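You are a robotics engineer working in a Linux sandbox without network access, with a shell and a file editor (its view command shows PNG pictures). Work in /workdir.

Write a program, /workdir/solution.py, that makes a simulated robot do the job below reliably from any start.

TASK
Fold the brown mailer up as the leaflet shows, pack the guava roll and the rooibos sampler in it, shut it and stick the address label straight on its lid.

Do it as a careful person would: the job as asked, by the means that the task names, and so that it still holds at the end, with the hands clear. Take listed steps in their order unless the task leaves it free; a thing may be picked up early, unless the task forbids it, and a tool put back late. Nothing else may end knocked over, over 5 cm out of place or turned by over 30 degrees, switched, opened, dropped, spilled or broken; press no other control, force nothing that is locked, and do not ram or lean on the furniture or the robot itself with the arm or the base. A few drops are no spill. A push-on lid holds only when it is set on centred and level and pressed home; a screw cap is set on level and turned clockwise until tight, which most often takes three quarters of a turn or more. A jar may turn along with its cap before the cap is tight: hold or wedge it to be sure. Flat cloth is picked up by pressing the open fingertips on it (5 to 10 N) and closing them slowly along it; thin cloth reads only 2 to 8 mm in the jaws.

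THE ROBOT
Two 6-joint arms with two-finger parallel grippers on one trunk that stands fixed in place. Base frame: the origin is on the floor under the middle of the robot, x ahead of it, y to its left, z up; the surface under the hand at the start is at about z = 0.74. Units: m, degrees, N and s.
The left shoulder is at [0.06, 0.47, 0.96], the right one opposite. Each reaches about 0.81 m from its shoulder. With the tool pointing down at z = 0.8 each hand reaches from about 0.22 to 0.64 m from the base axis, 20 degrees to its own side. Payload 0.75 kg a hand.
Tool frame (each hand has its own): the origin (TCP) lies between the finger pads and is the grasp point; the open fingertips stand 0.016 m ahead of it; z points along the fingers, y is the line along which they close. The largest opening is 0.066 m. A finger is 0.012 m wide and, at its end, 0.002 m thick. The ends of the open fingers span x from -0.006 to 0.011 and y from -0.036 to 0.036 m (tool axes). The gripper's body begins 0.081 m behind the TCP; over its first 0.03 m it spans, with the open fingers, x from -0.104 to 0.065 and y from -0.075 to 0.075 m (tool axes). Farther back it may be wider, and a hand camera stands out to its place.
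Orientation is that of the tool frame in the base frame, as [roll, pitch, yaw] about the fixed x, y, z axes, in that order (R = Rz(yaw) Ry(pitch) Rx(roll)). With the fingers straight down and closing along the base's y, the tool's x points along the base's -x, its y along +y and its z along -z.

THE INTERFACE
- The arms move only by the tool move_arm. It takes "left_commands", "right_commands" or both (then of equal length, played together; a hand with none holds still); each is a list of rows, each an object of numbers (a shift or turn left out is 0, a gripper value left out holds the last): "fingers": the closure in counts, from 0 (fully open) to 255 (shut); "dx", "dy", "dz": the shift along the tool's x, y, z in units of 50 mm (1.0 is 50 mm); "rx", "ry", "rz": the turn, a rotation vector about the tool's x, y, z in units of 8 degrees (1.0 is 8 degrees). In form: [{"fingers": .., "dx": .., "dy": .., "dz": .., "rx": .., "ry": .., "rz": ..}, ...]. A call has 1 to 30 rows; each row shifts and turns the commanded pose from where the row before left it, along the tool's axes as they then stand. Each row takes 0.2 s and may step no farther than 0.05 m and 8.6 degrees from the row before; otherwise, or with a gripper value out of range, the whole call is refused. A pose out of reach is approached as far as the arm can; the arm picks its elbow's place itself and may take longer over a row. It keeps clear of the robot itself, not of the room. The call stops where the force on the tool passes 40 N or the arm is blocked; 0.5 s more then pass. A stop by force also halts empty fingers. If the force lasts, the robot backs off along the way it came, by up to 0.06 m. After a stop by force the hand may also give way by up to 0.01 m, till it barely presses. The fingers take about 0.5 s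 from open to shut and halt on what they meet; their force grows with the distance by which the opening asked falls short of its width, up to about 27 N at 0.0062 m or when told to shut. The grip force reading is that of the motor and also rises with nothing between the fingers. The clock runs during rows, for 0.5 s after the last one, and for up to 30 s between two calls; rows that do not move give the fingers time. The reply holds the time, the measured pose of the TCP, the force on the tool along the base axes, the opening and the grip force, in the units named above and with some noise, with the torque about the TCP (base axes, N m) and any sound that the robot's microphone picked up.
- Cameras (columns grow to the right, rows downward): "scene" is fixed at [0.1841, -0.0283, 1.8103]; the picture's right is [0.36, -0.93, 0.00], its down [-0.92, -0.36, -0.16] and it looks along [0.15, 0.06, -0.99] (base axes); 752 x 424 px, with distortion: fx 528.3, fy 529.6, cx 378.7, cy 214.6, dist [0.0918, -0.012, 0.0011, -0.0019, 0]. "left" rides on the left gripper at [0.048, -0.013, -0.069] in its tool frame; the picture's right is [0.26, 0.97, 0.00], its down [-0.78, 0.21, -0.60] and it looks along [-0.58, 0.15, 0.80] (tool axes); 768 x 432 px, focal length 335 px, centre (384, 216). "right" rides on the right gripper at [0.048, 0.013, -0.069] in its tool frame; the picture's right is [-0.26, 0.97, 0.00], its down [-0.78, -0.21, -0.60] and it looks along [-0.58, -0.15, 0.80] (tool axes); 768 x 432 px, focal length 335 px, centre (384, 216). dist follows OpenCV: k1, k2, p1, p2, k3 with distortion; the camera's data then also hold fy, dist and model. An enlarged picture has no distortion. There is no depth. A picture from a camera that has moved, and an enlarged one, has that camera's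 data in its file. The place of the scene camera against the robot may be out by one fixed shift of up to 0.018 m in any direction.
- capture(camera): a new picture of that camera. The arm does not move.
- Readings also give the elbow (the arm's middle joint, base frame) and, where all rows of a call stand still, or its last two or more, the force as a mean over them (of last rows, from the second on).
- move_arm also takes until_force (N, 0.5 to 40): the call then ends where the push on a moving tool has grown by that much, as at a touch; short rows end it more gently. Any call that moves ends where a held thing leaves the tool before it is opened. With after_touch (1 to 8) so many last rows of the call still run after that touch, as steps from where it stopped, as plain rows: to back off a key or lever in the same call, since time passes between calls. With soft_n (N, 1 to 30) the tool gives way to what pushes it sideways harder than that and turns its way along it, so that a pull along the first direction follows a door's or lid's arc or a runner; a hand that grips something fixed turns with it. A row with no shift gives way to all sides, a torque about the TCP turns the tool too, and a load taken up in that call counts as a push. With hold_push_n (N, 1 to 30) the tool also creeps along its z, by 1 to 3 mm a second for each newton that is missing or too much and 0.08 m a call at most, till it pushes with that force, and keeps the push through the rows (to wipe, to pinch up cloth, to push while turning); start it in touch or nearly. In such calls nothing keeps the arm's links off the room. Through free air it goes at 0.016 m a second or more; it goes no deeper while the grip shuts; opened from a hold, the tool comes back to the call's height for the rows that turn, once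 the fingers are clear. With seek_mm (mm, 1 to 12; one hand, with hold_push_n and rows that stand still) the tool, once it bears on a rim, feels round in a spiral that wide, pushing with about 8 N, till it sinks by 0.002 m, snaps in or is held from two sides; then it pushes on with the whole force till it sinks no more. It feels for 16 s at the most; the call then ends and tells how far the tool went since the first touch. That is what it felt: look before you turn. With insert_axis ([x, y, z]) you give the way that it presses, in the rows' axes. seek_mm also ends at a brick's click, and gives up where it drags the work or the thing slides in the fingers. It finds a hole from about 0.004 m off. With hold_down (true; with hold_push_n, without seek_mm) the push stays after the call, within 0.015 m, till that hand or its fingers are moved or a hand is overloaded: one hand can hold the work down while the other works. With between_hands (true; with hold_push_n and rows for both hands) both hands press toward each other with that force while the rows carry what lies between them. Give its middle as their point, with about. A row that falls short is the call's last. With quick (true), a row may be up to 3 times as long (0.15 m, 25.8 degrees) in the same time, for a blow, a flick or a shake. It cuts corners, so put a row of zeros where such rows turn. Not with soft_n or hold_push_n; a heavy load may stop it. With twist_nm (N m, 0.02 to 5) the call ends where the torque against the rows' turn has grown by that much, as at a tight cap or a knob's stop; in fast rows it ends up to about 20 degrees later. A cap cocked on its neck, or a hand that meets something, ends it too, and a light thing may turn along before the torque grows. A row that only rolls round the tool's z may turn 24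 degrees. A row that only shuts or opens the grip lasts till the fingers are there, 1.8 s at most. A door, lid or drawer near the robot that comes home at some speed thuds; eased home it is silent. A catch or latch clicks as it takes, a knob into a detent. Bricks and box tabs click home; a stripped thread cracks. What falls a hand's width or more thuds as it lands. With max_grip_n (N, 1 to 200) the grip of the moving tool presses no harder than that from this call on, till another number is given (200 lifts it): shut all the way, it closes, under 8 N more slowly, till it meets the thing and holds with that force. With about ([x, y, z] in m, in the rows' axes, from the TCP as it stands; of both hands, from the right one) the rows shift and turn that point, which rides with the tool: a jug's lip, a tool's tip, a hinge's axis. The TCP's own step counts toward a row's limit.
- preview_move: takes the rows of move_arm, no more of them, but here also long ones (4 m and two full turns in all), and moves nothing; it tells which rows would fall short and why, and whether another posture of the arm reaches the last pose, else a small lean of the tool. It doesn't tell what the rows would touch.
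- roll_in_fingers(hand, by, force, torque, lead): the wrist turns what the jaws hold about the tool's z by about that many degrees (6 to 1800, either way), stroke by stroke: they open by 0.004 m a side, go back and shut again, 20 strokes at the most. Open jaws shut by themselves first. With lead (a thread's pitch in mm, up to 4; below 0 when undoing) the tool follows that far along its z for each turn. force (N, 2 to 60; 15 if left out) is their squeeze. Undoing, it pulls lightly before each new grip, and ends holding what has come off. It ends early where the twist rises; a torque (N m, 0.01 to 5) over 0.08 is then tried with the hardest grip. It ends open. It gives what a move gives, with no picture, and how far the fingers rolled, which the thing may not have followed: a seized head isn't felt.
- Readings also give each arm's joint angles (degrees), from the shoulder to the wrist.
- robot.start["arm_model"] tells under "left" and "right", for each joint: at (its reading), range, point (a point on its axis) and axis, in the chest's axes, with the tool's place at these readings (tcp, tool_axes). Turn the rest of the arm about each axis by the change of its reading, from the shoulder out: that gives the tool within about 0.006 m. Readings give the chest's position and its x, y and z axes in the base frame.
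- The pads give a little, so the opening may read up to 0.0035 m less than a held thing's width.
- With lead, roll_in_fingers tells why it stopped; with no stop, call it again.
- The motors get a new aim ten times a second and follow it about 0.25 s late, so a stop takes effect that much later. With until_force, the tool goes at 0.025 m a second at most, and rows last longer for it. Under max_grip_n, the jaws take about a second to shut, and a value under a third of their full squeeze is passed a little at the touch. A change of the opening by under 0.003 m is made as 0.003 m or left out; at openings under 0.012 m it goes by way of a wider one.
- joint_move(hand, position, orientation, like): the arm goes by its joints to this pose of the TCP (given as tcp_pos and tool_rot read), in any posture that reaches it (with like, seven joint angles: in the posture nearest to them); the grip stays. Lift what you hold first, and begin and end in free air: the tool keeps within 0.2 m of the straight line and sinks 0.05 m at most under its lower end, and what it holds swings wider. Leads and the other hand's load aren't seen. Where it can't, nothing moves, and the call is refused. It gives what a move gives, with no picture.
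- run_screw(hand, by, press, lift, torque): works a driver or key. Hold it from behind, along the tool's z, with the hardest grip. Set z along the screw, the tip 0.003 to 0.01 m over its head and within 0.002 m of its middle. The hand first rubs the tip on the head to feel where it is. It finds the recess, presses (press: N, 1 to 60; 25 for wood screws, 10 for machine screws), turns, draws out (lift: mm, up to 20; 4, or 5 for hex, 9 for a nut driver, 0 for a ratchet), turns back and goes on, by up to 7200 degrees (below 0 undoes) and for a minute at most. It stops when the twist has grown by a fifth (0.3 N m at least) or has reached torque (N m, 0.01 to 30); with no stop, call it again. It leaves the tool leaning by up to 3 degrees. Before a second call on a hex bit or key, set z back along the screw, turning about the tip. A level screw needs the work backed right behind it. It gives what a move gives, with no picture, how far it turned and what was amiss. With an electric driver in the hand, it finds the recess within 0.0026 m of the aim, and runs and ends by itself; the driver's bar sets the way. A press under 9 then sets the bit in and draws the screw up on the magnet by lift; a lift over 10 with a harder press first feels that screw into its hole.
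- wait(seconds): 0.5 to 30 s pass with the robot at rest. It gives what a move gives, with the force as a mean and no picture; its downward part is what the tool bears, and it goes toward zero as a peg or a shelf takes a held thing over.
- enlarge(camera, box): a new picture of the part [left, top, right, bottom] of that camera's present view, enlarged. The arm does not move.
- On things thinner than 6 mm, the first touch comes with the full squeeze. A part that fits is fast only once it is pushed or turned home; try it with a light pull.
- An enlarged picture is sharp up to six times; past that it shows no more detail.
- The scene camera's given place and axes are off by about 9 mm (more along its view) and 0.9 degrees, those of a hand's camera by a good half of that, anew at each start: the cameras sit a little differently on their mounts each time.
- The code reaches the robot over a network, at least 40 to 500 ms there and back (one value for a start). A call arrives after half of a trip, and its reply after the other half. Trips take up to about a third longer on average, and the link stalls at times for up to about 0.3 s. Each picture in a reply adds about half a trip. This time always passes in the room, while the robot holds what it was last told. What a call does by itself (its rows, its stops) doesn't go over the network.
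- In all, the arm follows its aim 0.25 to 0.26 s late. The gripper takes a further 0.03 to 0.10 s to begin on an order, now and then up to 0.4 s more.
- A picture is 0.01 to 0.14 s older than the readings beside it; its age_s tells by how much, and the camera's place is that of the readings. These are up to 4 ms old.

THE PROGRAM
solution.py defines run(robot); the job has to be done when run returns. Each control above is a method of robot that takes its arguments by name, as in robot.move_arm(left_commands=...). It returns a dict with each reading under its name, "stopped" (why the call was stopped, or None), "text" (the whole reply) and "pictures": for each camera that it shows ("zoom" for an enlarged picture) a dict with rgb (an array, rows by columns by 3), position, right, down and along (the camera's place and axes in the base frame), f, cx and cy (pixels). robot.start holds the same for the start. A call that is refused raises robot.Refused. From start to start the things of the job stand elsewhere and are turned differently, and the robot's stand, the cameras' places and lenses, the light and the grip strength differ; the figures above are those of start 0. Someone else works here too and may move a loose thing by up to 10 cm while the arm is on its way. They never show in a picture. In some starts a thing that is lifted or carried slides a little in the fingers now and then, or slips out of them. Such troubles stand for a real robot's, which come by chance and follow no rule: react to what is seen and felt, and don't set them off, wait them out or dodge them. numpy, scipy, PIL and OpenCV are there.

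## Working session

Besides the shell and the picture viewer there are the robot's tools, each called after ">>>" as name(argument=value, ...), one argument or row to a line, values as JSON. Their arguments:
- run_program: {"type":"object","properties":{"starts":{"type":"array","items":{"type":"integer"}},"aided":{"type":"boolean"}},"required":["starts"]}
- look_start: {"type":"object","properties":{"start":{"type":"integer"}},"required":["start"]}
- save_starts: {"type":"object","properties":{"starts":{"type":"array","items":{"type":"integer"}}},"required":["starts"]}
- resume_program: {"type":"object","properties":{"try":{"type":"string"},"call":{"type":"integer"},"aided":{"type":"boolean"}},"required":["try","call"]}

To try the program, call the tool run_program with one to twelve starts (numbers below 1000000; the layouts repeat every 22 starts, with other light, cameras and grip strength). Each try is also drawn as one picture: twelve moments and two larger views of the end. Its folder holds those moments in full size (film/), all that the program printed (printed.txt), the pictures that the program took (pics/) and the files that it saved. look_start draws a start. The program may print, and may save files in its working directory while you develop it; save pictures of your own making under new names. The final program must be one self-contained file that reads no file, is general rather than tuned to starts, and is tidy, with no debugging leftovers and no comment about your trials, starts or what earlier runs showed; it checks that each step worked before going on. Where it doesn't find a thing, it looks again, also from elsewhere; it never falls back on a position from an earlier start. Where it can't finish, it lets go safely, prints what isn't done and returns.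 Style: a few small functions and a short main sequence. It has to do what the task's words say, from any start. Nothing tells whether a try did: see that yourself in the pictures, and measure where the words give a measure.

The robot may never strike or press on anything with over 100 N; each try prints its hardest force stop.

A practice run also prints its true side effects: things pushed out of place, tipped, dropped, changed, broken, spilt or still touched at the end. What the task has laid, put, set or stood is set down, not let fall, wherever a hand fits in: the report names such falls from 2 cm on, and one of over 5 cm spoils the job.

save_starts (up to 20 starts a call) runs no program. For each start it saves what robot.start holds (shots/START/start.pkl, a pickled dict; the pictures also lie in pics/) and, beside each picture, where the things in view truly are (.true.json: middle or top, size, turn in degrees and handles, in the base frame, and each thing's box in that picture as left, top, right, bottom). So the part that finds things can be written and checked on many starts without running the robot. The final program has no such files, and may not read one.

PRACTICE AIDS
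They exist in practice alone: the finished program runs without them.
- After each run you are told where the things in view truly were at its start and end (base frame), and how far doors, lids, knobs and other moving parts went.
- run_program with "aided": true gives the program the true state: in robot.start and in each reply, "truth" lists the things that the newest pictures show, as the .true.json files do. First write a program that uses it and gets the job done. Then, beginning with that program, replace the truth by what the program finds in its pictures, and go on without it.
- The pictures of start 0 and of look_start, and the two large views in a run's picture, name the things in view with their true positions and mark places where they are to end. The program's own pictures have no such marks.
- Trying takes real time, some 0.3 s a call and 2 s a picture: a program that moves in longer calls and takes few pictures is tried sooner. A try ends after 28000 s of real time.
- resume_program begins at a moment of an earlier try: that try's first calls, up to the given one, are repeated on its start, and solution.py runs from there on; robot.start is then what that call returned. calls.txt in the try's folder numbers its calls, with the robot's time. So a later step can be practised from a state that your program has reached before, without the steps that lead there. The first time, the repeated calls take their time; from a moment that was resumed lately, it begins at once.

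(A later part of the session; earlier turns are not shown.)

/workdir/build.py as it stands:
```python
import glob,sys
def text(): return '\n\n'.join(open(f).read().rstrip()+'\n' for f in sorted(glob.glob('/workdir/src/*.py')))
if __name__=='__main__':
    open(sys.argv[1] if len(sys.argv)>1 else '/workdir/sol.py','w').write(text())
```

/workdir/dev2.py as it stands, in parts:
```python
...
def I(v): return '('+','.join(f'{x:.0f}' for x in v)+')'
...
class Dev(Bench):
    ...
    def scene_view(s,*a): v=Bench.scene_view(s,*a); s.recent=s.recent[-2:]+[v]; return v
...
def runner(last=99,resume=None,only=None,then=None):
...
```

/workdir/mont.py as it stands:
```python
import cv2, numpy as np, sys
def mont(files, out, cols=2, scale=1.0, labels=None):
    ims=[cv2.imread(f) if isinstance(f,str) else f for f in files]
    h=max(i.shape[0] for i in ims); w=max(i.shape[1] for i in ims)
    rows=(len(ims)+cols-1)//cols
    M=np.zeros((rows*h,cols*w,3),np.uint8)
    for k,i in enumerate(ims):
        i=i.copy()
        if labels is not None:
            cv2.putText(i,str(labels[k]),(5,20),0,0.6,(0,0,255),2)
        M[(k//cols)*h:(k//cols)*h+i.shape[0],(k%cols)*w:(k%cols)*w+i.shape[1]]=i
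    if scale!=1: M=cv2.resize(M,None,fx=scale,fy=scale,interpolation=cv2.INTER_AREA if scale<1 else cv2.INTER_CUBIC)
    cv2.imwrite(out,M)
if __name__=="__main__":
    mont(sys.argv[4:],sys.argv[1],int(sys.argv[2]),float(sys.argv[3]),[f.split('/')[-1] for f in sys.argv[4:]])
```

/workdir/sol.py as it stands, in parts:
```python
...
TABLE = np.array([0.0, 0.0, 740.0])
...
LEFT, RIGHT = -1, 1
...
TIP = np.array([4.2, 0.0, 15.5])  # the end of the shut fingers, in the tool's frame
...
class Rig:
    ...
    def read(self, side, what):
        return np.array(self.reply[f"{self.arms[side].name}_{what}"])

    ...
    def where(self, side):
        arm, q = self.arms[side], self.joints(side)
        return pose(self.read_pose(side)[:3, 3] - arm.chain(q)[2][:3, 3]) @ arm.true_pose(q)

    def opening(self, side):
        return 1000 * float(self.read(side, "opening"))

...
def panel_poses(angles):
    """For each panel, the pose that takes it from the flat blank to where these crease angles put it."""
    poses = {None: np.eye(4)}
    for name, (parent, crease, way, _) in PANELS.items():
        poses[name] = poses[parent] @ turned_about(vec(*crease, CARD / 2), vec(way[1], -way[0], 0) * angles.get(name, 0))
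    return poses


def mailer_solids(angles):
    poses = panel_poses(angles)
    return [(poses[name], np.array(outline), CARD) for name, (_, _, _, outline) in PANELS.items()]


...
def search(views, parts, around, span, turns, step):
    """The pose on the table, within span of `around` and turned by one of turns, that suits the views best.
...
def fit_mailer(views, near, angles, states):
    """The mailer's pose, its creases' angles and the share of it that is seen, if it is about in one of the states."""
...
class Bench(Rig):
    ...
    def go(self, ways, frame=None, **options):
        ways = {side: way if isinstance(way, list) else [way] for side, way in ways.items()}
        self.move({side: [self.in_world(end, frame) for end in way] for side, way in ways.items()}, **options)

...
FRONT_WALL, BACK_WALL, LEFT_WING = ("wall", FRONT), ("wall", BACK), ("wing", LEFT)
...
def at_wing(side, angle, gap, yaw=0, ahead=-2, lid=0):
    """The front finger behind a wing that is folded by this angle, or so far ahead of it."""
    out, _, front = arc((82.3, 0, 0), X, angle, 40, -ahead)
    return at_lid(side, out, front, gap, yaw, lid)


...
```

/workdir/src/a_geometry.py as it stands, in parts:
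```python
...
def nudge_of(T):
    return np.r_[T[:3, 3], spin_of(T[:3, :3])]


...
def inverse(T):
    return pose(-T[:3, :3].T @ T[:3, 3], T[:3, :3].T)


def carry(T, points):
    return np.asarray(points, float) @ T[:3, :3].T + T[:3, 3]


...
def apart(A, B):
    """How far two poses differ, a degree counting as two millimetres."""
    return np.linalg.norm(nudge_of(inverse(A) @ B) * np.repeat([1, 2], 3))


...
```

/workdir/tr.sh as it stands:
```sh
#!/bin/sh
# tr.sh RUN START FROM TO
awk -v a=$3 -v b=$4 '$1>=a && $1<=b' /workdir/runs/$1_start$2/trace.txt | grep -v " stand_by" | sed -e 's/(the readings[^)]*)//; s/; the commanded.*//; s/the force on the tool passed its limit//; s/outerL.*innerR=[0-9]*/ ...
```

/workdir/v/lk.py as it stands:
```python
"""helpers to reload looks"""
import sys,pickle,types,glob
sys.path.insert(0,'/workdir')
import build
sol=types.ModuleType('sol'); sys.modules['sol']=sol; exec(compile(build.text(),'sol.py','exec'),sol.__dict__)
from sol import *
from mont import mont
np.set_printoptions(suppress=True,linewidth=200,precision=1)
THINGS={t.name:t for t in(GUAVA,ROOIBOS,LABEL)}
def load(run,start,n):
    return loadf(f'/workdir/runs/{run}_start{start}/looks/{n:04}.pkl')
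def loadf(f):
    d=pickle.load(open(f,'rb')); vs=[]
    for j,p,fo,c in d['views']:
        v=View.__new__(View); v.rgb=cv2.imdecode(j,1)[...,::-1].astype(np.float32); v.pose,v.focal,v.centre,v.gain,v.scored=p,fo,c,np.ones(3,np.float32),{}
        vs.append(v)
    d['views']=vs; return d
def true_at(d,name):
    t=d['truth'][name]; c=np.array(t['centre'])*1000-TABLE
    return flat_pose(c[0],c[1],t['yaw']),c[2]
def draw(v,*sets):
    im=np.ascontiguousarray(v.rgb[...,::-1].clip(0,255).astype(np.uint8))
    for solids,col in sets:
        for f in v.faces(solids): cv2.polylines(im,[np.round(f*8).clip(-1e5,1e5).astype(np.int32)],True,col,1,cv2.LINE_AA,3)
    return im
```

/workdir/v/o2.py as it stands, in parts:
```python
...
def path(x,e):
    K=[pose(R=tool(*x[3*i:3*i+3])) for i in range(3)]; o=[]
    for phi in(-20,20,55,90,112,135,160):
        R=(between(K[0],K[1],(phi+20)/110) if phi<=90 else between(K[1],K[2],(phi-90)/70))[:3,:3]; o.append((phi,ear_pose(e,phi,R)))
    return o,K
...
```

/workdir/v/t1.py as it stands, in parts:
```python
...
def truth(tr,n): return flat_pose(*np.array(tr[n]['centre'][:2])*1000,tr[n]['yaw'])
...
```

```bash
cd /workdir/v && cat t_show.py; python t_show.py 082 281:267 281:272 281:350 270:240 264:243; cd ..; ./tr.sh 082 264 196 250 170 | grep -v "press\|LOOK"
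```

```text
from lk import *
run=sys.argv[1]; rows=[]
for a in sys.argv[2:]:
    s,n=map(int,a.split(':')); d=load(run,s,n); box,ang=d['after']; S=placed(box,mailer_solids(ang))
    rows.append(np.hstack([cv2.resize(draw(v,(S,(0,255,0))),(560,315),interpolation=cv2.INTER_AREA) for v in d['views']]))
    rows.append(np.hstack([cv2.resize(cv2.cvtColor((v.scores(card_looks).clip(-1,1)*127+128).astype(np.uint8),cv2.COLOR_GRAY2BGR),(560,315),interpolation=cv2.INTER_AREA) for v in d['views']]))
cv2.imwrite('/tmp/m.png',np.vstack(rows))
197 pinch_:1030 R(32,182,51)e(-0,-2,-4)F(-7,10,-8)g0.0 B(-3,5,2,-1) 
199 crease:1046 R(-11,-68,50)e(-1,4,0)F(2,-1,-7)g0.0 B(-2,4,2,-1) 
209 crease:1048 L(-112,102,185)e(-5,3,-2)F(3,13,-8)g2.1 B(-2,-15,43,-2)t48 LG=3 LoW=3 RoW=4 bW=5 fW=47 
210 crease:1050 B(-2,-15,44,-2)t48 
212 crease:1051 L(-106,166,106)e(0,1,6)F(-3,-4,-3)g1.8 B(-1,0,24,-2)t23 LG=21 bW=1 fW=23 
214 crease:1052 R(-11,-69,53)e(-1,3,-1)F(1,-1,-7)g0.0 B(1,-1,24,-2)t23 RoW=1 
216 crease:1054 L(-102,180,45)e(0,0,2)F(-6,-14,6)g1.8 B(15,11,3,3)t2 LG=37 Lid=8 bW=4 
223 raise_:1069 R(198,-0,102)e(-2,-0,2)F(9,-10,-0)g65.8 B(-0,2,3,0)t1 
235 raise_:1072 L(-110,71,133)e(-3,8,3)F(-1,13,-6)g1.8 B(-0,-1,5,0)t2 LG=-3 
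240 raise_:1072 L(-111,4,122)e(-4,6,6)F(-1,9,-3)g1.8 B(-1,2,5,-0)t2 
245 raise_:1076 L(-113,-41,77)e(-6,9,4)F(-16,3,12)g2.3 B(1,2,1,-0) LbE=-3 LoW=0 RbE=-4 
246 raise_:1077 B(1,2,1,-0) LbE=-10 RbE=-10 
248 raise_:1080 L(-109,65,131)e(-2,2,0)F(-6,-9,6)g1.8 B(1,3,4,-0)t1 LG=6 LbE=-1 Lid=0 RbE=-1 
250 raise_:1081 R(196,-0,114)e(-3,1,0)F(0,-2,-7)g65.8 B(1,2,4,-1)t1 
```

View /tmp/m.png

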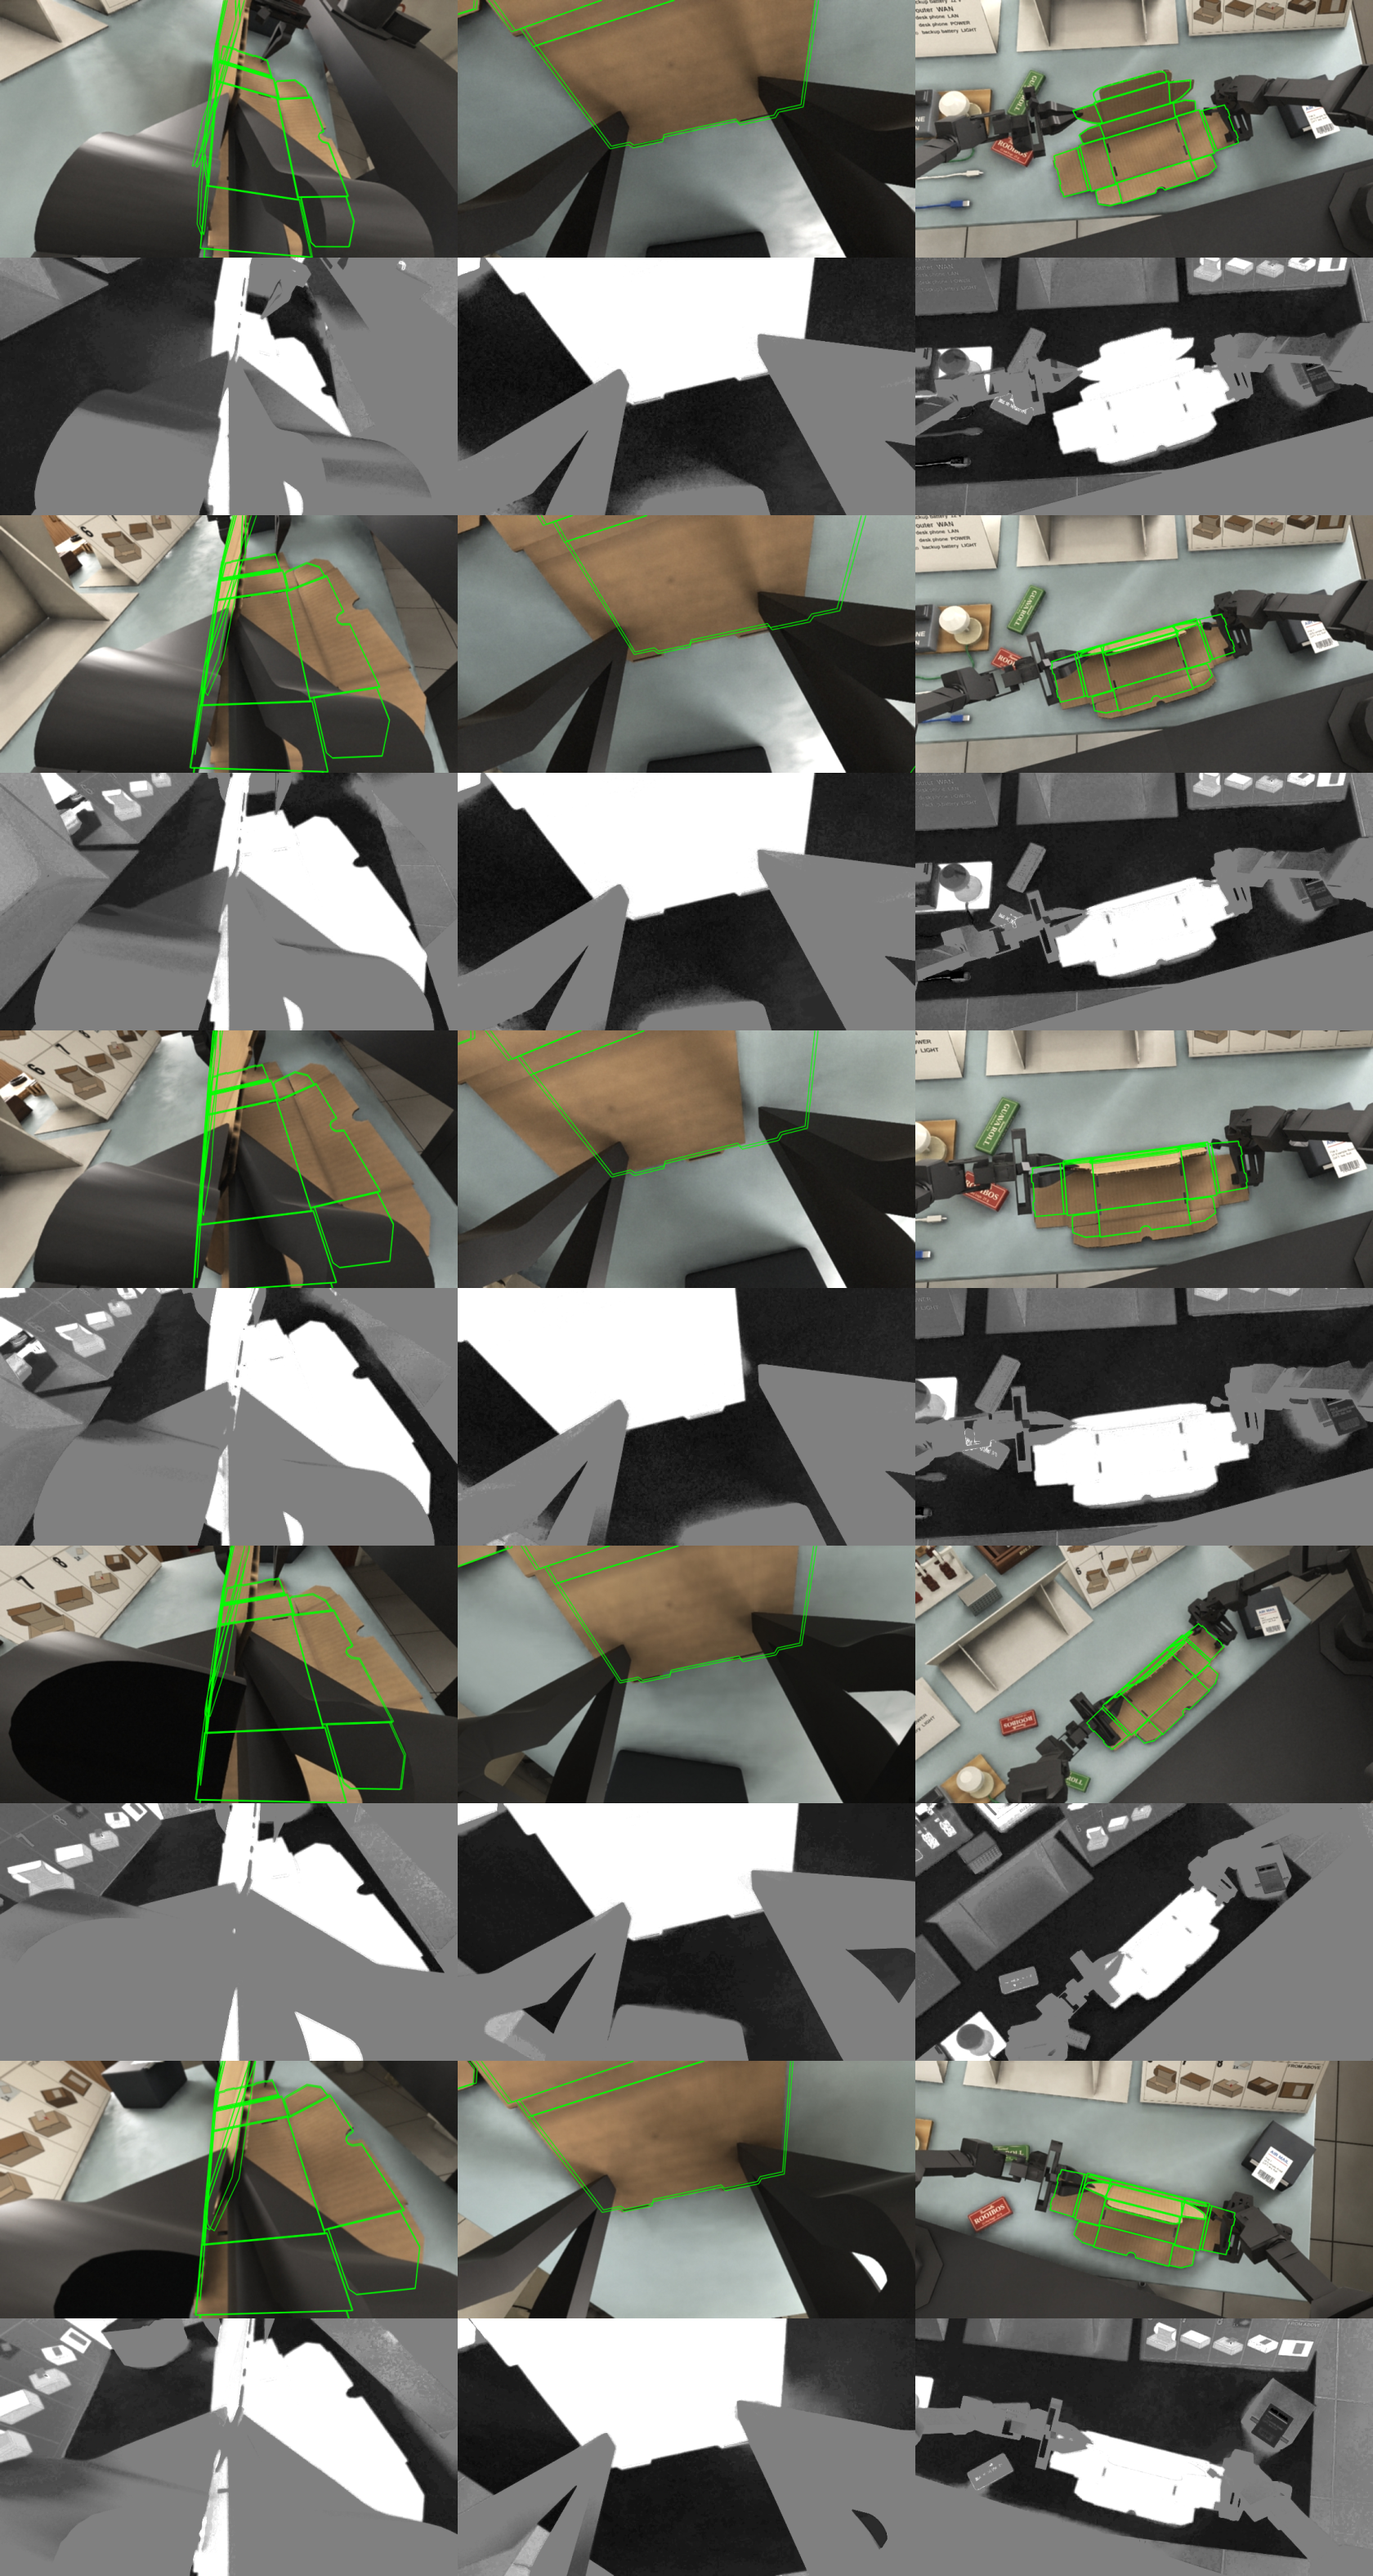

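```bash
cd /workdir; grep -c SHORT runs/082_*/trace.txt | tr '\n' ' '; echo; grep "## 4" runs/082_start281/trace.txt; ./tr.sh 082 281 200 226 130 | grep -v "press\|LOOK"; ./tr.sh 082 281 319 356 130 | grep -v "press\|LOOK"; for s in runs/082_* runs/077_*; do echo ${s: -3} $(grep "## 4" $s/trace.txt | sed 's/.*box//') $(grep -A2 "raise_bac.*LOOK" $s/trace.txt | grep " L(-1[01]" | head -3 | sed 's/.*)e(/e(/; s/g[0-9].*//'); done
```

```text
runs/082_start264/trace.txt:0 runs/082_start265/trace.txt:0 runs/082_start269/trace.txt:8 runs/082_start270/trace.txt:0 runs/082_start272/trace.txt:0 runs/082_start275/trace.txt:0 runs/082_start276/trace.txt:1 runs/082_start277/trace.txt:0 runs/082_start278/trace.txt:0 runs/082_start281/trace.txt:0 runs/082_start282/trace.txt:1 runs/082_start283/trace.txt:0 
161 ## 4 raise the back wall t=214 box (320,-7,-94)
202 rub_wi:1007 L(-110,179,96)e(1,0,3)F(-12,-16,-0)g65.7 B(1,2,2,0) 
204 rub_up:797 L(-110,178,16)e(1,-1,4)F(1,2,4)g65.7 B(1,2,2,0) 
206 rub_up:799 L(-111,176,2)e(0,-3,2)F(-11,-15,8)g65.4 B(1,2,2,0) 
208 rub_up:800 L(-98,185,3)e(-11,6,2)F(-22,-22,10)g66.0 B(-0,3,2,-1) 
210 rub_up:802 L(-94,186,35)e(-1,2,-3)F(-10,-4,-4)g66.0 B(-1,4,2,-1) LG=28 
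212 rub_wi:1009 L(-109,180,51)e(-2,2,-3)F(11,19,-5)g65.7 B(-1,4,2,-1) LG=15 
214 rub_wi:1010 L(-110,181,112)e(-2,3,-1)F(2,1,-6)g65.7 B(-1,4,2,-1) 
217 pinch_:1022 L(-129,184,110)e(-1,-0,-6)F(5,16,-5)g65.7 B(-1,4,2,-1) 
222 pinch_:1026 L(-123,186,39)e(2,2,4)F(-5,-12,6)g65.7 B(1,2,2,0) 
224 pinch_:1027 L(-85,188,44)e(-3,4,0)F(-9,-16,4)g66.0 B(1,2,2,0) LG=41 
226 pinch_:1028 L(-108,194,29)e(-8,8,9)F(-15,-21,13)g1.8 B(-2,5,2,-2) LG=45 
322 pinch_:1035 L(-174,121,134)e(1,2,1)F(0,-14,5)g49.8 B(0,3,2,-1) 
324 pinch_:1036 L(-105,116,119)e(2,3,2)F(-5,-16,6)g49.8 B(0,3,2,-1) 
326 pinch_:1037 L(-104,116,119)e(3,3,1)F(-4,-17,5)g1.8 B(-2,-24,15,-1)t5 LG=2 Lid=25 bW=42 
328 raise_:1069 R(199,1,101)e(-1,1,1)F(7,-6,3)g66.0 B(-2,-23,14,-1)t4 
342 raise_:1072 L(-106,67,133)e(1,4,3)F(3,16,-8)g1.8 B(-1,-23,2,-1) LG=-3 
347 raise_:1072 L(-107,8,130)e(0,10,13)F(-1,12,-2)g2.1 B(1,-6,3,2)t1 Lid=33 
352 raise_:1076 L(-104,-38,91)e(3,12,18)F(-4,5,13)g4.2 B(2,-25,1,-0) 
353 raise_:1077 B(2,-25,1,-0) 
355 raise_:1080 L(-104,63,134)e(4,-0,3)F(-2,-7,5)g1.8 B(2,-25,4,-0) LG=6 Lid=28 
264 (317,10,-85) e(-4,6,6)F(-1,9,-3) e(-6,9,4)F(-16,3,12)
265 (321,-38,-91) e(-3,8,8)F(-5,6,-1) e(-2,8,6)F(-16,-0,13)
269 (317,-67,-93) e(-4,9,6)F(-1,7,-1) e(-4,9,4)F(-13,2,10)
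270 (320,10,-92) e(-3,15,17)F(-16,5,5) e(-5,13,9)F(-25,-0,14)
272
275 (323,-20,-91) e(-4,10,11)F(-6,8,-0) e(-3,11,6)F(-13,3,11)
276 (318,-32,-93) e(-2,7,6)F(-5,6,-2) e(-2,6,3)F(-16,-0,13)
277 (310,3,-93) e(-5,10,9)F(-11,6,4) e(-4,8,5)F(-17,2,13)
278 (324,-24,-91) e(-5,6,5)F(-2,6,-1) e(-5,5,5)F(-11,2,13)
281 (320,-7,-94) e(-5,19,20)F(-16,6,7) e(-4,16,13)F(-14,4,12) e(2,3,2)F(-5,-16,6)
282 (313,-61,-95) e(-4,13,12)F(-8,5,2) e(-6,12,4)F(-20,0,12)
283 (316,-0,-87) e(-4,9,8)F(-11,4,2) e(-5,7,4)F(-18,-0,13)
236 (318,-2,-88) e(-3,7,6)F(-2,7,-0) e(-3,7,5)F(-10,3,12)
237 (321,-57,-94) e(-2,15,18)F(-11,5,4) e(-4,14,8)F(-25,-1,15)
238 (315,-62,-94) e(-3,11,12)F(-7,7,-1) e(-3,8,5)F(-21,-1,13)
240 (322,12,-89) e(-4,8,7)F(-7,4,5) e(-3,7,6)F(-15,-1,13)
241 (320,1,-90) e(-4,7,5)F(-4,6,2) e(-4,6,4)F(-9,2,11)
242 (321,7,-87) e(-3,11,12)F(-10,6,4) e(-3,8,7)F(-17,3,14)
243 (319,-14,-91) e(-3,8,7)F(-7,6,1) e(-2,7,5)F(-15,1,13)
244 (319,-47,-92) e(-4,8,5)F(-2,6,-1) e(-3,8,4)F(-7,3,12)
245 (322,7,-94) e(-4,10,10)F(-8,6,0) e(-4,8,6)F(-15,0,13)
246 (318,6,-90) e(-3,8,5)F(-9,3,8) e(-2,6,4)F(-11,3,14)
247 (318,-64,-92) e(-3,7,6)F(-0,6,-3) e(-3,7,6)F(-12,1,12)
248 (318,12,-93) e(-3,9,8)F(-12,4,4) e(-2,7,5)F(-15,0,13)
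```

```bash
cd /workdir/v; cat > t_grip.py <<'EOF'
from lk import *
import re
for d in sorted(glob.glob('/workdir/runs/08*')+glob.glob('/workdir/runs/077*')):
    o=[]
    for f in sorted(glob.glob(d+'/looks/0[0-3]*.pkl')):
        p=pickle.load(open(f,'rb'))
        if p['kind']=='look' and p['hands'][-1][1]<5 and p['site'][:6] in('crease','raise_') and p['site'][:7]!='raise_f' and p['site'][:7]!='raise_s':
            box,a=p['after']; q=carry(inverse(box@panel_poses(a)[LEFT_WING])@p['hands'][-1][0],TIP); o.append(f'({-q[0]-82.3:.0f},{q[1]-115.6:.0f},{q[2]:.0f})')
    if o:
        t=open(d+'/trace.txt').read(); m=re.search(r'raise_bac:\d+ LOOK.*wallb=[5-9]\d.*\n.*\)(e\(.*?\)F\(.*?\))',t)
        print(d[-3:],*o[:3],m and m[1])
EOF
python t_grip.py
```

```text
236 (29,68,-1) (26,74,4) (28,73,1) e(-3,7,6)F(-2,7,-0)
237 (33,72,3) (29,82,7) (27,84,4) e(-2,15,18)F(-11,5,4)
238 (32,70,1) (29,78,5) (29,78,10) e(-3,11,12)F(-7,7,-1)
240 (31,70,1) (28,75,4) (28,75,10) e(-4,8,7)F(-7,4,5)
241 (28,69,1) (27,74,5) (28,71,9) e(-4,7,5)F(-4,6,2)
242 (32,70,-0) (28,78,5) (28,78,5) e(-3,11,12)F(-10,6,4)
243 (30,69,2) (27,75,4) (27,74,2) e(-3,8,7)F(-7,6,1)
244 (31,67,1) (27,74,4) (29,71,0) e(-4,8,5)F(-2,6,-1)
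245 (31,71,0) (27,77,4) (29,75,1) e(-4,10,10)F(-8,6,0)
246 (27,71,1) (26,73,2) (27,71,1) e(-3,8,5)F(-9,3,8)
247 (30,70,1) (26,75,4) (28,73,1) e(-3,7,6)F(-0,6,-3)
248 (30,69,1) (28,75,5) (28,74,1) e(-3,9,8)F(-12,4,4)
264 (31,67,-0) (28,75,4) (29,74,1) e(-4,6,6)F(-1,9,-3)
265 (30,70,1) (26,77,6) (28,74,4) e(-3,8,8)F(-5,6,-1)
269 (30,70,1) (28,74,3) (29,73,1) e(-4,9,6)F(-1,7,-1)
270 (34,70,1) (30,80,6) (29,85,5) e(-3,15,17)F(-16,5,5)
275 (32,70,1) (28,78,5) (29,76,9) e(-4,10,11)F(-6,8,-0)
276 (30,70,2) (27,74,3) (27,73,1) e(-2,7,6)F(-5,6,-2)
277 (33,68,1) (30,75,5) (30,75,3) e(-5,10,9)F(-11,6,4)
278 (32,67,1) (28,74,4) (29,72,1) e(-5,6,5)F(-2,6,-1)
281 (39,72,1) (31,84,9) (28,90,2) e(-5,19,20)F(-16,6,7)
282 (31,71,3) (31,76,3) (31,78,9) e(-4,13,12)F(-8,5,2)
283 (30,71,0) (28,76,4) (29,75,3) e(-4,9,8)F(-11,4,2)
```

```bash
cd /workdir/v; cat > t_bw.py <<'EOF'
from lk import *
for s,n,wall in ((281,272,120),(281,350,120),(281,426,120),(270,240,120),(264,243,120),(281,267,90),(281,345,90)):
    p=load('082',s,n); box,ang=p['before']; o=[]
    a={**ang,BACK_WALL:wall-14,'lid':10}; st=[{BACK_WALL:wall-4-b,'lid':b} for b in (10,25,40)]
    for span,turns in ((0,[0]),(24,range(-6,7,3))):
      for states in ((),st):
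        near=search(p['views'],[(card_looks,mailer_solids(a))],box,(span,span),turns,6)
        B,A,se=fit_mailer(p['views'],near,a,states); o.append(f"{nudge_of(inverse(p['true'])@B)[[0,1,5]].round(0)} {A[BACK_WALL]:.0f}/{A['lid']:.0f} {se:.2f} |")
    print(s,n,*o)
EOF
python t_bw.py
```

```text
281 272 [-1.  1. -1.] 94/22 0.94 | [-0.  1. -1.] 94/23 0.91 | [-1.  1. -1.] 94/22 0.94 | [-1.  1. -1.] 94/22 0.94 |
281 350 [-1. -1.  0.] 86/31 1.00 | [-1. -2.  0.] 86/31 1.00 | [17. 15.  0.] 102/10 0.50 | [17. 15.  0.] 102/10 0.50 |
281 426 [-1. -2.  0.] 87/30 0.98 | [-1. -2.  0.] 87/31 0.99 | [-1. -2.  0.] 87/35 1.00 | [-1. -2.  0.] 87/35 1.00 |
270 240 [ 0. 10. -1.] 101/14 0.95 | [ 0. 10. -1.] 101/14 0.95 | [ 0. 10. -1.] 101/14 0.95 | [ 0. 10. -1.] 101/14 0.95 |
264 243 [ 1. -1.  0.] 110/8 0.99 | [ 1. -1.  0.] 110/8 0.99 | [ 1. -1.  0.] 110/8 0.99 | [ 1. -1.  0.] 110/8 0.99 |
281 267 [-1.  0. -0.] 72/13 0.79 | [-1.  0. -0.] 72/13 0.79 | [-1.  0. -0.] 72/13 0.79 | [-1.  0. -0.] 72/13 0.79 |
281 345 [-1. -2.  0.] 60/28 1.00 | [-1. -2.  0.] 60/28 1.00 | [-1. -2.  0.] 60/28 1.00 | [-1. -2.  0.] 60/28 1.00 |
```

```bash
cd /workdir/v; cat > t_span0.py <<'EOF'
from lk import *
n=k=0
for f in sorted(glob.glob('/workdir/runs/082_*/looks/*.pkl')):
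    p=pickle.load(open(f,'rb'))
    if p['kind']!='look': continue
    p=loadf(f); box,ang=p['before']; B,A,se=fit_mailer(p['views'],box,ang,p['args'][0] if p['args'] else ()); n+=1; k+=se>.8
    d=apart(B,p['after'][0]); da=max([abs(A[x]-p['after'][1].get(x,A[x])) for x in A if x[0] not in('ear','top','inner')],default=0)
    if se>.7 and (d>3 or da>10): print(f[23:26],f[-8:-4],p['site'],f'{se:.2f} d={d:.0f} da={da:.0f} moved={apart(B,box):.0f}',nudge_of(inverse(p['true'])@B)[[0,1,5]].round(0),nudge_of(inverse(p['true'])@p['after'][0])[[0,1,5]].round(0),flush=True)
print(n,k)
EOF
OMP_NUM_THREADS=1 nohup python t_span0.py > /tmp/span0.txt 2>&1 &
cd ..; grep "## 1[234]" runs/082_start282/trace.txt; ./tr.sh 082 282 688 850 150 | grep -v "press\|let_go"
```

```text
700 ## 12 fold the flap and the wings t=804 box (389,15,-89)
794 ## 13 shut the lid t=943 box (291,71,-90)
828 ## 14 stick the label on t=966 box (298,75,-90)
689 pack:1412 L(0,11,34)e(0,-0,-0)F(-14,-10,4)g45.1 B(-2,1,1,1) 
691 pack:1414 L(2,12,35)e(2,0,0)F(-8,-5,3)g55.1 B(-2,1,1,1) 
693 pack:1415 L(1,-20,103)e(1,-1,-1)F(17,9,-4)g55.1 B(-2,1,1,1) 
695 seen_i:1393 L(-45,-24,105)e(0,-0,0)F(16,8,-2)g66.0 B(-2,1,1,1) 
696 seen_i:1394 SPOT rooib True (402,18,-88) true (403,19,29,-87,0)
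698 seen_i:1395 L(-129,-33,104)e(1,1,-0)F(12,7,-3)g66.0 B(-2,1,1,1) 
700 ## 12 fold the flap and the wings t=804 box (389,15,-89)
703 fold_l:1476 LOOK [ 2.7 -1.7 -0.6] 0.99 wallb=89 lid=0 wingL=16 wallf=89  | LG=15 LWT=86 LfE=90 LoW=90 RWT=90 RbE=90 RfE=90 RiW=89 RoW=90
706 hold_l:1440 L(-165,58,127)e(0,-1,-1)F(-4,-11,3)g34.0 B(-3,2,1,1) 
708 hold_l:1441 L(-48,54,128)e(1,-2,-0)F(-4,-7,5)g28.0 B(-3,2,1,1) 
710 hold_l:1442 L(-47,54,128)e(2,-2,-0)F(-4,-6,6)g1.9 B(-3,-0,1,0) LG=8 
712 hold_l:1445 L(-48,54,129)e(1,-3,0)F(-4,-11,5)g1.9 B(-3,-1,2,1) 
715 hold_l:1446 LOOK [ 2.6 -1.1 -0.6] 1.0 wallb=89 lid=2 wingL=10 wallf=89  | LG=8 LWT=86 LbE=90 LfE=90 LiW=94 LoW=90 bW=90 fW=89
717 fold_f:1455 R(33,90,249)e(3,0,0)F(11,-19,-4)g0.0 B(-3,1,2,1) 
719 fold_f:1456 R(1,76,209)e(1,1,-0)F(-1,4,5)g0.0 B(-3,1,2,1) 
721 fold_f:1458 R(-7,33,139)e(-7,-7,12)F(1,-3,10)g0.0 B(-4,6,2,2) Tuck=142 
722 fold_f:1459 B(-4,6,2,2) 
724 fold_f:1460 R(150,14,192)e(0,-0,-0)F(-7,12,-4)g0.0 B(-5,5,1,2) Tuck=85 
727 fold_f:1462 LOOK [ 3.3 -1.6 -1. ] 1.0 wallb=89 lid=2 wingL=8 wallf=90  flap=85 | LG=7 LWT=86 LbE=90 LfE=90 LiW=94 LoW=90 RWT=90 Tuck=85 bW=90
729 fold_l:1480 R(155,93,128)e(0,-1,-0)F(4,-15,2)g40.0 B(-3,1,1,0) 
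731 pinch_:1469 R(112,95,128)e(-1,0,-0)F(7,-14,3)g40.0 B(-3,1,1,0) 
733 pinch_:1470 R(64,72,124)e(22,20,-4)F(27,-9,6)g0.0 B(-21,15,2,0) RG=32 
733 !! Trying to fold the flap and the wings: the fingers do not have the wing folded against the lid
759 fold_l:1476 LOOK [ 1.  -0.9 -1. ] 0.95 wallb=91 lid=1 wingL=8 wallf=89  flap=83 | LG=7 LWT=86 LbE=90 LfE=90 LiW=94 LoW=90 RG=15 Tuck=85 bW=91
761 hold_l:1440 L(-164,57,127)e(1,-2,-2)F(2,3,2)g34.0 B(-1,1,1,0) 
763 hold_l:1441 L(-49,56,128)e(0,-1,-1)F(-5,-6,6)g28.0 B(-1,1,1,0) 
765 hold_l:1442 L(-48,56,128)e(1,-1,-1)F(-4,-6,5)g1.9 B(-1,-0,2,0) 
767 hold_l:1445 L(-49,55,128)e(-0,-1,-1)F(-5,-8,6)g1.9 B(-2,-0,2,1) 
770 hold_l:1446 LOOK [ 1.4  0.2 -1. ] 0.94 wallb=91 lid=-1 wingL=8 wallf=90  flap=85 | LG=7 LWT=86 LbE=90 LfE=90 LiW=94 LoW=90 RG=15 Tuck=85 bW=91 fW=
773 fold_l:1480 R(155,96,129)e(-0,2,1)F(5,-6,3)g39.8 B(-1,-0,2,1) 
775 pinch_:1469 R(113,94,130)e(1,-0,2)F(7,-9,4)g39.8 B(-1,-0,2,1) 
777 pinch_:1470 R(49,57,129)e(6,5,0)F(22,-10,10)g5.8 B(-7,2,2,0) RG=172 
779 fold_l:1482 L(-50,55,127)e(-1,-2,-2)F(-7,-6,5)g27.9 B(-10,3,2,-1) 
781 fold_l:1483 L(-145,91,127)e(-0,-3,-1)F(-1,-11,2)g40.1 B(-12,2,2,-1) 
783 pinch_:1469 L(-112,93,129)e(0,-1,0)F(-4,-11,2)g40.1 B(-12,2,2,-1) 
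785 pinch_:1470 L(-46,56,129)e(-4,4,0)F(-18,-10,8)g7.7 B(-7,2,2,2) LG=172 
787 fold_l:1485 L(-47,4,93)e(-4,7,1)F(-15,4,7)g7.9 R(47,6,95)e(4,9,2)F(12,3,8)g6.0 B(-9,9,1,2) Lid=57 
788 fold_l:1486 B(-8,10,1,2) 
790 fold_l:1487 L(-47,27,119)e(-4,7,0)F(-13,-5,-1)g7.9 R(47,30,119)e(4,10,1)F(12,-1,-3)g6.1 B(-8,9,1,2) Lid=29 
792 fold_l:1489 L(-149,10,112)e(1,1,-1)F(4,7,-9)g65.8 R(150,11,111)e(-0,1,-2)F(-8,5,-10)g65.7 B(-9,10,1,1) LG=104 RG=104 
794 ## 13 shut the lid t=943 box (291,71,-90)
797 shut_l:1507 LOOK [ 1.6 -0.5 -0.5] 0.98 wallb=90 lid=27 wingL=105 wallf=89  flap=84 wingR=99 | LG=104 LWT=86 LbE=90 LfE=90 LiW=94 LoW=90 RG=104 RWT
799 shut_l:1508 R(119,20,164)e(4,2,0)F(9,-10,0)g65.7 B(-2,1,1,0) Lid=26 
801 shut_l:1509 R(15,11,143)e(0,3,9)F(-10,10,0)g65.7 B(-2,1,1,0) 
803 guide:772 R(15,-2,121)e(-0,1,-6)F(-16,15,-3)g65.8 B(-2,1,1,0) Lid=38 
805 guide:772 R(15,-16,105)e(0,1,-4)F(-13,10,-3)g63.0 B(-2,1,1,0) Lid=51 Tuck=90 
807 guide:772 R(13,-17,97)e(-2,-3,-1)F(-10,5,-3)g48.0 B(-3,2,1,0) Lid=57 Tuck=114 
809 guide:772 R(11,-16,95)e(-4,-4,1)F(-12,6,-2)g40.3 B(-5,8,1,0) Lid=61 
811 guide:772 R(13,-18,83)e(-2,-2,0)F(-13,7,-2)g40.3 B(-3,11,1,0) Lid=69 
813 guide:772 R(12,-21,71)e(-3,-3,-0)F(-3,-0,6)g40.2 B(-3,12,1,1) Lid=78 Tuck=110 
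815 guide:772 R(13,-33,74)e(-2,1,1)F(9,-6,6)g65.9 B(-2,2,1,0) Tuck=99 
817 guide:772 R(13,-34,69)e(-2,1,1)F(10,-7,6)g66.0 B(-2,1,1,0) Lid=84 Tuck=95 
819 guide:772 R(13,-35,62)e(-2,1,2)F(-2,4,7)g66.0 B(-2,1,1,0) Lid=91 Tuck=89 
821 shut_l:1514 R(13,-35,61)e(-2,1,1)F(-1,3,17)g66.0 B(-2,1,1,0) 
823 shut_l:1516 R(16,-36,105)e(1,-0,-5)F(0,0,-7)g65.9 B(2,-3,1,-1) 
828 expect:1495 LOOK [ 1.2 -0.2 -0.5] 1.0 wallb=91 lid=85 wingL=104 wallf=89  flap=90 wingR=99 | LG=103 LWT=86 LbE=90 LfE=90 LiW=94 LoW=90 RG=103 RWT=
828 ## 14 stick the label on t=966 box (298,75,-90)
831 stick_:1620 LOOK [ 1.3 -0.3 -0.5] 0.99 wallb=91 lid=84 wingL=104 wallf=89  flap=90 wingR=98 | LWT=86 LfE=90 LiW=94 LoW=90 RG=103 RWT=90 RfE=90 RiW
833 find:919 R(474,-56,269)e(-1,0,-1)F(-4,9,4)g65.9 B(-1,0,1,0) 
835 find:920 SPOT addre True (353,-408,-75) true (358,-407,75,-74,0)
837 peel_l:1570 R(522,51,143)e(-2,-4,-3)F(-1,-1,6)g65.9 B(-1,0,1,0) 
838 peel_l:1571 SPOT addre True (353,-409,-74) true (358,-407,75,-74,0)
840 peel_l:1574 R(489,39,85)e(-0,-0,0)F(0,1,7)g59.9 B(-1,0,1,0) 
842 peel_l:1577 R(490,33,84)e(-0,1,-1)F(-3,10,0)g0.1 B(-1,0,1,0) 
844 peel_l:1578 R(483,63,158)e(1,1,-2)F(1,3,-9)g0.1 B(-1,0,1,0) 
847 label_:1583 R(3,-18,131)e(3,2,-4)F(19,1,4)g0.1 B(-1,0,1,0) 
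849 label_:1586 L(-111,24,188)e(-1,-1,-2)F(-10,-8,-4)g65.8 B(-1,0,1,0) 
```

```bash
cd /workdir; ./tr.sh 082 282 734 758 150; grep "stand_by" runs/082_start282/trace.txt | awk '$1>733 && $1<758' | cut -c1-120; for s in runs/082_* runs/077_*; do grep "pinch_win.*[RL](-\?[0-9][0-9]," $s/trace.txt | sed "s/^/${s: -3} /; s/pinch_win:[0-9]* //" | grep -v "e(-\?[0-4],-\?[0-4],.*G=172" | cut -c1-110; done
```

```text
735 let_go:823 L(-66,72,128)e(-19,16,-0)F(-30,-7,10)g2.0 B(-21,15,2,-1) 
737 let_go:825 L(-62,69,129)e(-15,13,0)F(-19,-7,8)g28.4 B(-34,19,2,-8)t1 LG=34 RG=24 
739 let_go:827 L(-119,54,144)e(1,-2,-1)F(5,11,-9)g27.0 B(-54,3,1,-7) LG=16 RG=15 
743 let_go:823 R(40,48,129)e(-2,-4,0)F(6,-9,5)g0.0 B(-70,-97,1,7) 
745 let_go:827 R(115,50,139)e(-1,-2,-2)F(-5,11,-10)g0.0 B(-70,-97,1,7) 
750 let_go:823 L(-254,-17,159)e(1,-0,-1)F(5,10,-2)g66.0 B(-70,-97,1,7) 
754 let_go:823 R(255,-22,158)e(-0,0,-2)F(-7,9,-4)g65.8 B(-70,-97,1,7) 
741 stand_by:818 L(-254,-17,159)e(1,0,-1)F(6,12,0)g66.0 B(-70,-97,1,7) LG=7 
748 stand_by:818 R(255,-22,158)e(-0,0,-2)F(-8,12,-1)g65.8 B(-70,-97,1,7) 
752 stand_by:818 L(-254,-17,159)e(1,-0,-1)F(5,10,-2)g66.0 B(-70,-97,1,7) 
756 stand_by:818 R(255,-22,158)e(-0,0,-2)F(-5,9,-3)g65.8 B(-70,-97,1,7) 
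264 737 R(48,55,128)e(6,3,-1)F(15,-14,8)g6.2 B(-5,3,2,-2) RG=172 
264 745 L(-49,57,129)e(-6,5,1)F(-17,-12,8)g6.9 B(-3,4,2,0)t1 LG=172 
265 743 L(-50,55,129)e(-7,3,0)F(-17,-11,8)g7.3 B(-5,-1,2,-0) LG=172 
269 745 R(44,56,132)e(1,4,3)F(10,-8,7)g0.0 B(-10,-10,1,-8) LG=10 RG=13 
269 790 R(48,59,130)e(5,7,2)F(20,-10,9)g5.6 B(-12,1,2,-1) RG=172 
269 798 L(-50,65,138)e(-8,13,9)F(-23,-9,17)g2.2 B(-11,0,5,-0)t3 LG=-1 
269 854 L(-47,55,128)e(-5,3,-1)F(-17,-9,8)g7.7 B(-8,-1,2,1) LG=172 
270 753 L(-49,55,127)e(-6,3,-1)F(-17,-12,9)g7.3 B(-5,-9,3,0)t2 LG=172 
275 820 L(-48,54,127)e(-5,3,-2)F(-17,-13,9)g7.7 B(-7,5,2,0) LG=172 
276 807 R(64,71,124)e(22,19,-4)F(30,-11,8)g0.0 B(-17,14,2,-1)t1 LG=11 RG=28 
276 852 R(65,75,124)e(22,23,-5)F(34,-10,8)g0.0 B(-17,16,3,0)t1 LG=11 RG=29 
276 896 R(48,56,128)e(6,4,-0)F(16,-9,9)g5.9 B(-5,4,2,-2)t1 RG=172 
277 813 L(-47,54,128)e(-5,2,-0)F(-16,-12,8)g7.7 B(-5,1,2,-1) LG=172 
278 830 R(49,56,127)e(7,4,-1)F(13,-8,6)g5.5 B(-6,-0,2,-2) RG=172 
278 838 L(-49,56,128)e(-7,4,-1)F(-17,-12,8)g7.4 B(-6,-0,2,-1) LG=172 
282 733 R(64,72,124)e(22,20,-4)F(27,-9,6)g0.0 B(-21,15,2,0) RG=32 
282 777 R(49,57,129)e(6,5,0)F(22,-10,10)g5.8 B(-7,2,2,0) RG=172 
283 708 R(50,58,127)e(7,6,-1)F(16,-8,5)g5.5 B(-5,9,2,-1) RG=172 
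283 716 L(-50,55,126)e(-8,3,-3)F(-15,-10,6)g7.4 B(-4,7,2,2) LG=172 
236 675 R(49,56,128)e(7,4,-0)F(18,-11,8)g5.3 B(-6,1,2,-2) RG=172 
236 683 L(-49,55,128)e(-6,3,-1)F(-16,-12,9)g7.7 B(-7,-0,2,-1) LG=172 
237 756 R(48,56,131)e(5,5,2)F(16,-11,7)g5.7 B(-5,5,2,-2) RG=172 
237 764 L(-50,56,127)e(-7,4,-1)F(-16,-11,8)g7.1 B(-4,4,2,-0) LG=172 
238 712 R(50,57,130)e(7,5,2)F(18,-11,8)g5.3 B(-12,4,2,-1) RG=172 
240 753 L(-50,55,128)e(-7,3,-1)F(-15,-10,7)g7.2 B(-7,-2,2,0) LG=172 
241 762 R(62,71,126)e(20,19,-2)F(30,-10,7)g0.0 B(-21,12,2,-2)t1 LG=10 RG=27 
241 807 L(-45,55,129)e(-3,4,0)F(-7,-6,7)g0.0 B(4,-13,2,6) LG=15 
241 845 R(47,58,128)e(4,6,-0)F(17,-9,8)g6.1 B(-6,3,2,-2) RG=172 
242 743 L(-51,55,128)e(-8,3,-1)F(-15,-13,8)g7.2 B(-8,3,2,0) LG=172 
243 780 L(-49,54,127)e(-7,2,-1)F(-16,-13,8)g7.2 B(-6,-2,2,-0) LG=172 
244 761 L(-49,55,129)e(-6,4,0)F(-16,-11,8)g7.8 B(-6,5,2,0) LG=172 
245 727 R(63,75,126)e(21,23,-2)F(34,-11,8)g0.0 B(-19,16,3,-1)t2 LG=10 RG=31 
245 764 R(46,59,129)e(4,7,1)F(19,-12,9)g5.8 B(-8,7,2,-2)t1 RG=172 
245 772 L(-51,56,128)e(-8,4,-0)F(-17,-9,9)g7.3 B(-6,5,2,1)t1 LG=172 
246 704 R(47,56,129)e(5,4,0)F(17,-13,8)g5.7 B(-6,3,2,-1) Lid=-1 RG=172 
246 712 L(-50,55,126)e(-7,3,-2)F(-15,-12,8)g7.3 B(-4,2,2,1) LG=172 
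```

```bash
cd /workdir; cat > exp_wing.py <<'EOF'
from dev2 import *
import dev2
def rel(b,side):
    t=b.robot.truth['brown mailer '+('left' if side<0 else 'right')+' lid wing']; B=inverse(b.box)
    h=carry(B,np.array(t['pivot'])*1000-TABLE); T=B@b.where(side); g=b.opening(side)
    tips=sorted((carry(T,TIP+Y*k*g/2) for k in(-1,1)),key=lambda p:p[1]); d=tips[0]-h; r=tips[1]-h
    return f"hinge{I(h)} tip r={np.hypot(*d[:2]):.0f} a={np.degrees(np.arctan2(-d[1],side*d[0])):.0f} w={tips[0][2]:.0f} rear{I([side*r[0],r[1]])} wing={t['now']:.0f} age{b.robot.n-t['n']} F{I(B[:3,:3]@b.read(side,'wrist_force'))}"
def sweep(b,side,S,start=(-25,40,15)):
    b.go({side: at_wing(side,*start)}); b.scene_view(b.box,400,400); print(rel(b,side))
    for n in S:
        b.go({side:at_wing(side,*n)},stride=8); print(n,rel(b,side))
OLD=[(5, 50, 15, 10), (30, 60, 13, 16),(45,62,11,14), (60, 64, 10, 12),(75,61,7,9), (90, 58, 5, 6),(105,50,2,3), (120, 42, 0, 0), (150, 24), (176, 0)]
EOF
cat > solution.py <<'EOF'
import sys; sys.path.insert(0,'/workdir')
from exp_wing import *
def fn(b):
    dev2.PREVIEW=False
    sweep(b,RIGHT,OLD)
run=runner(resume=('082_start282','/729'),only=fn)
EOF
```

```text
(no output)
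```

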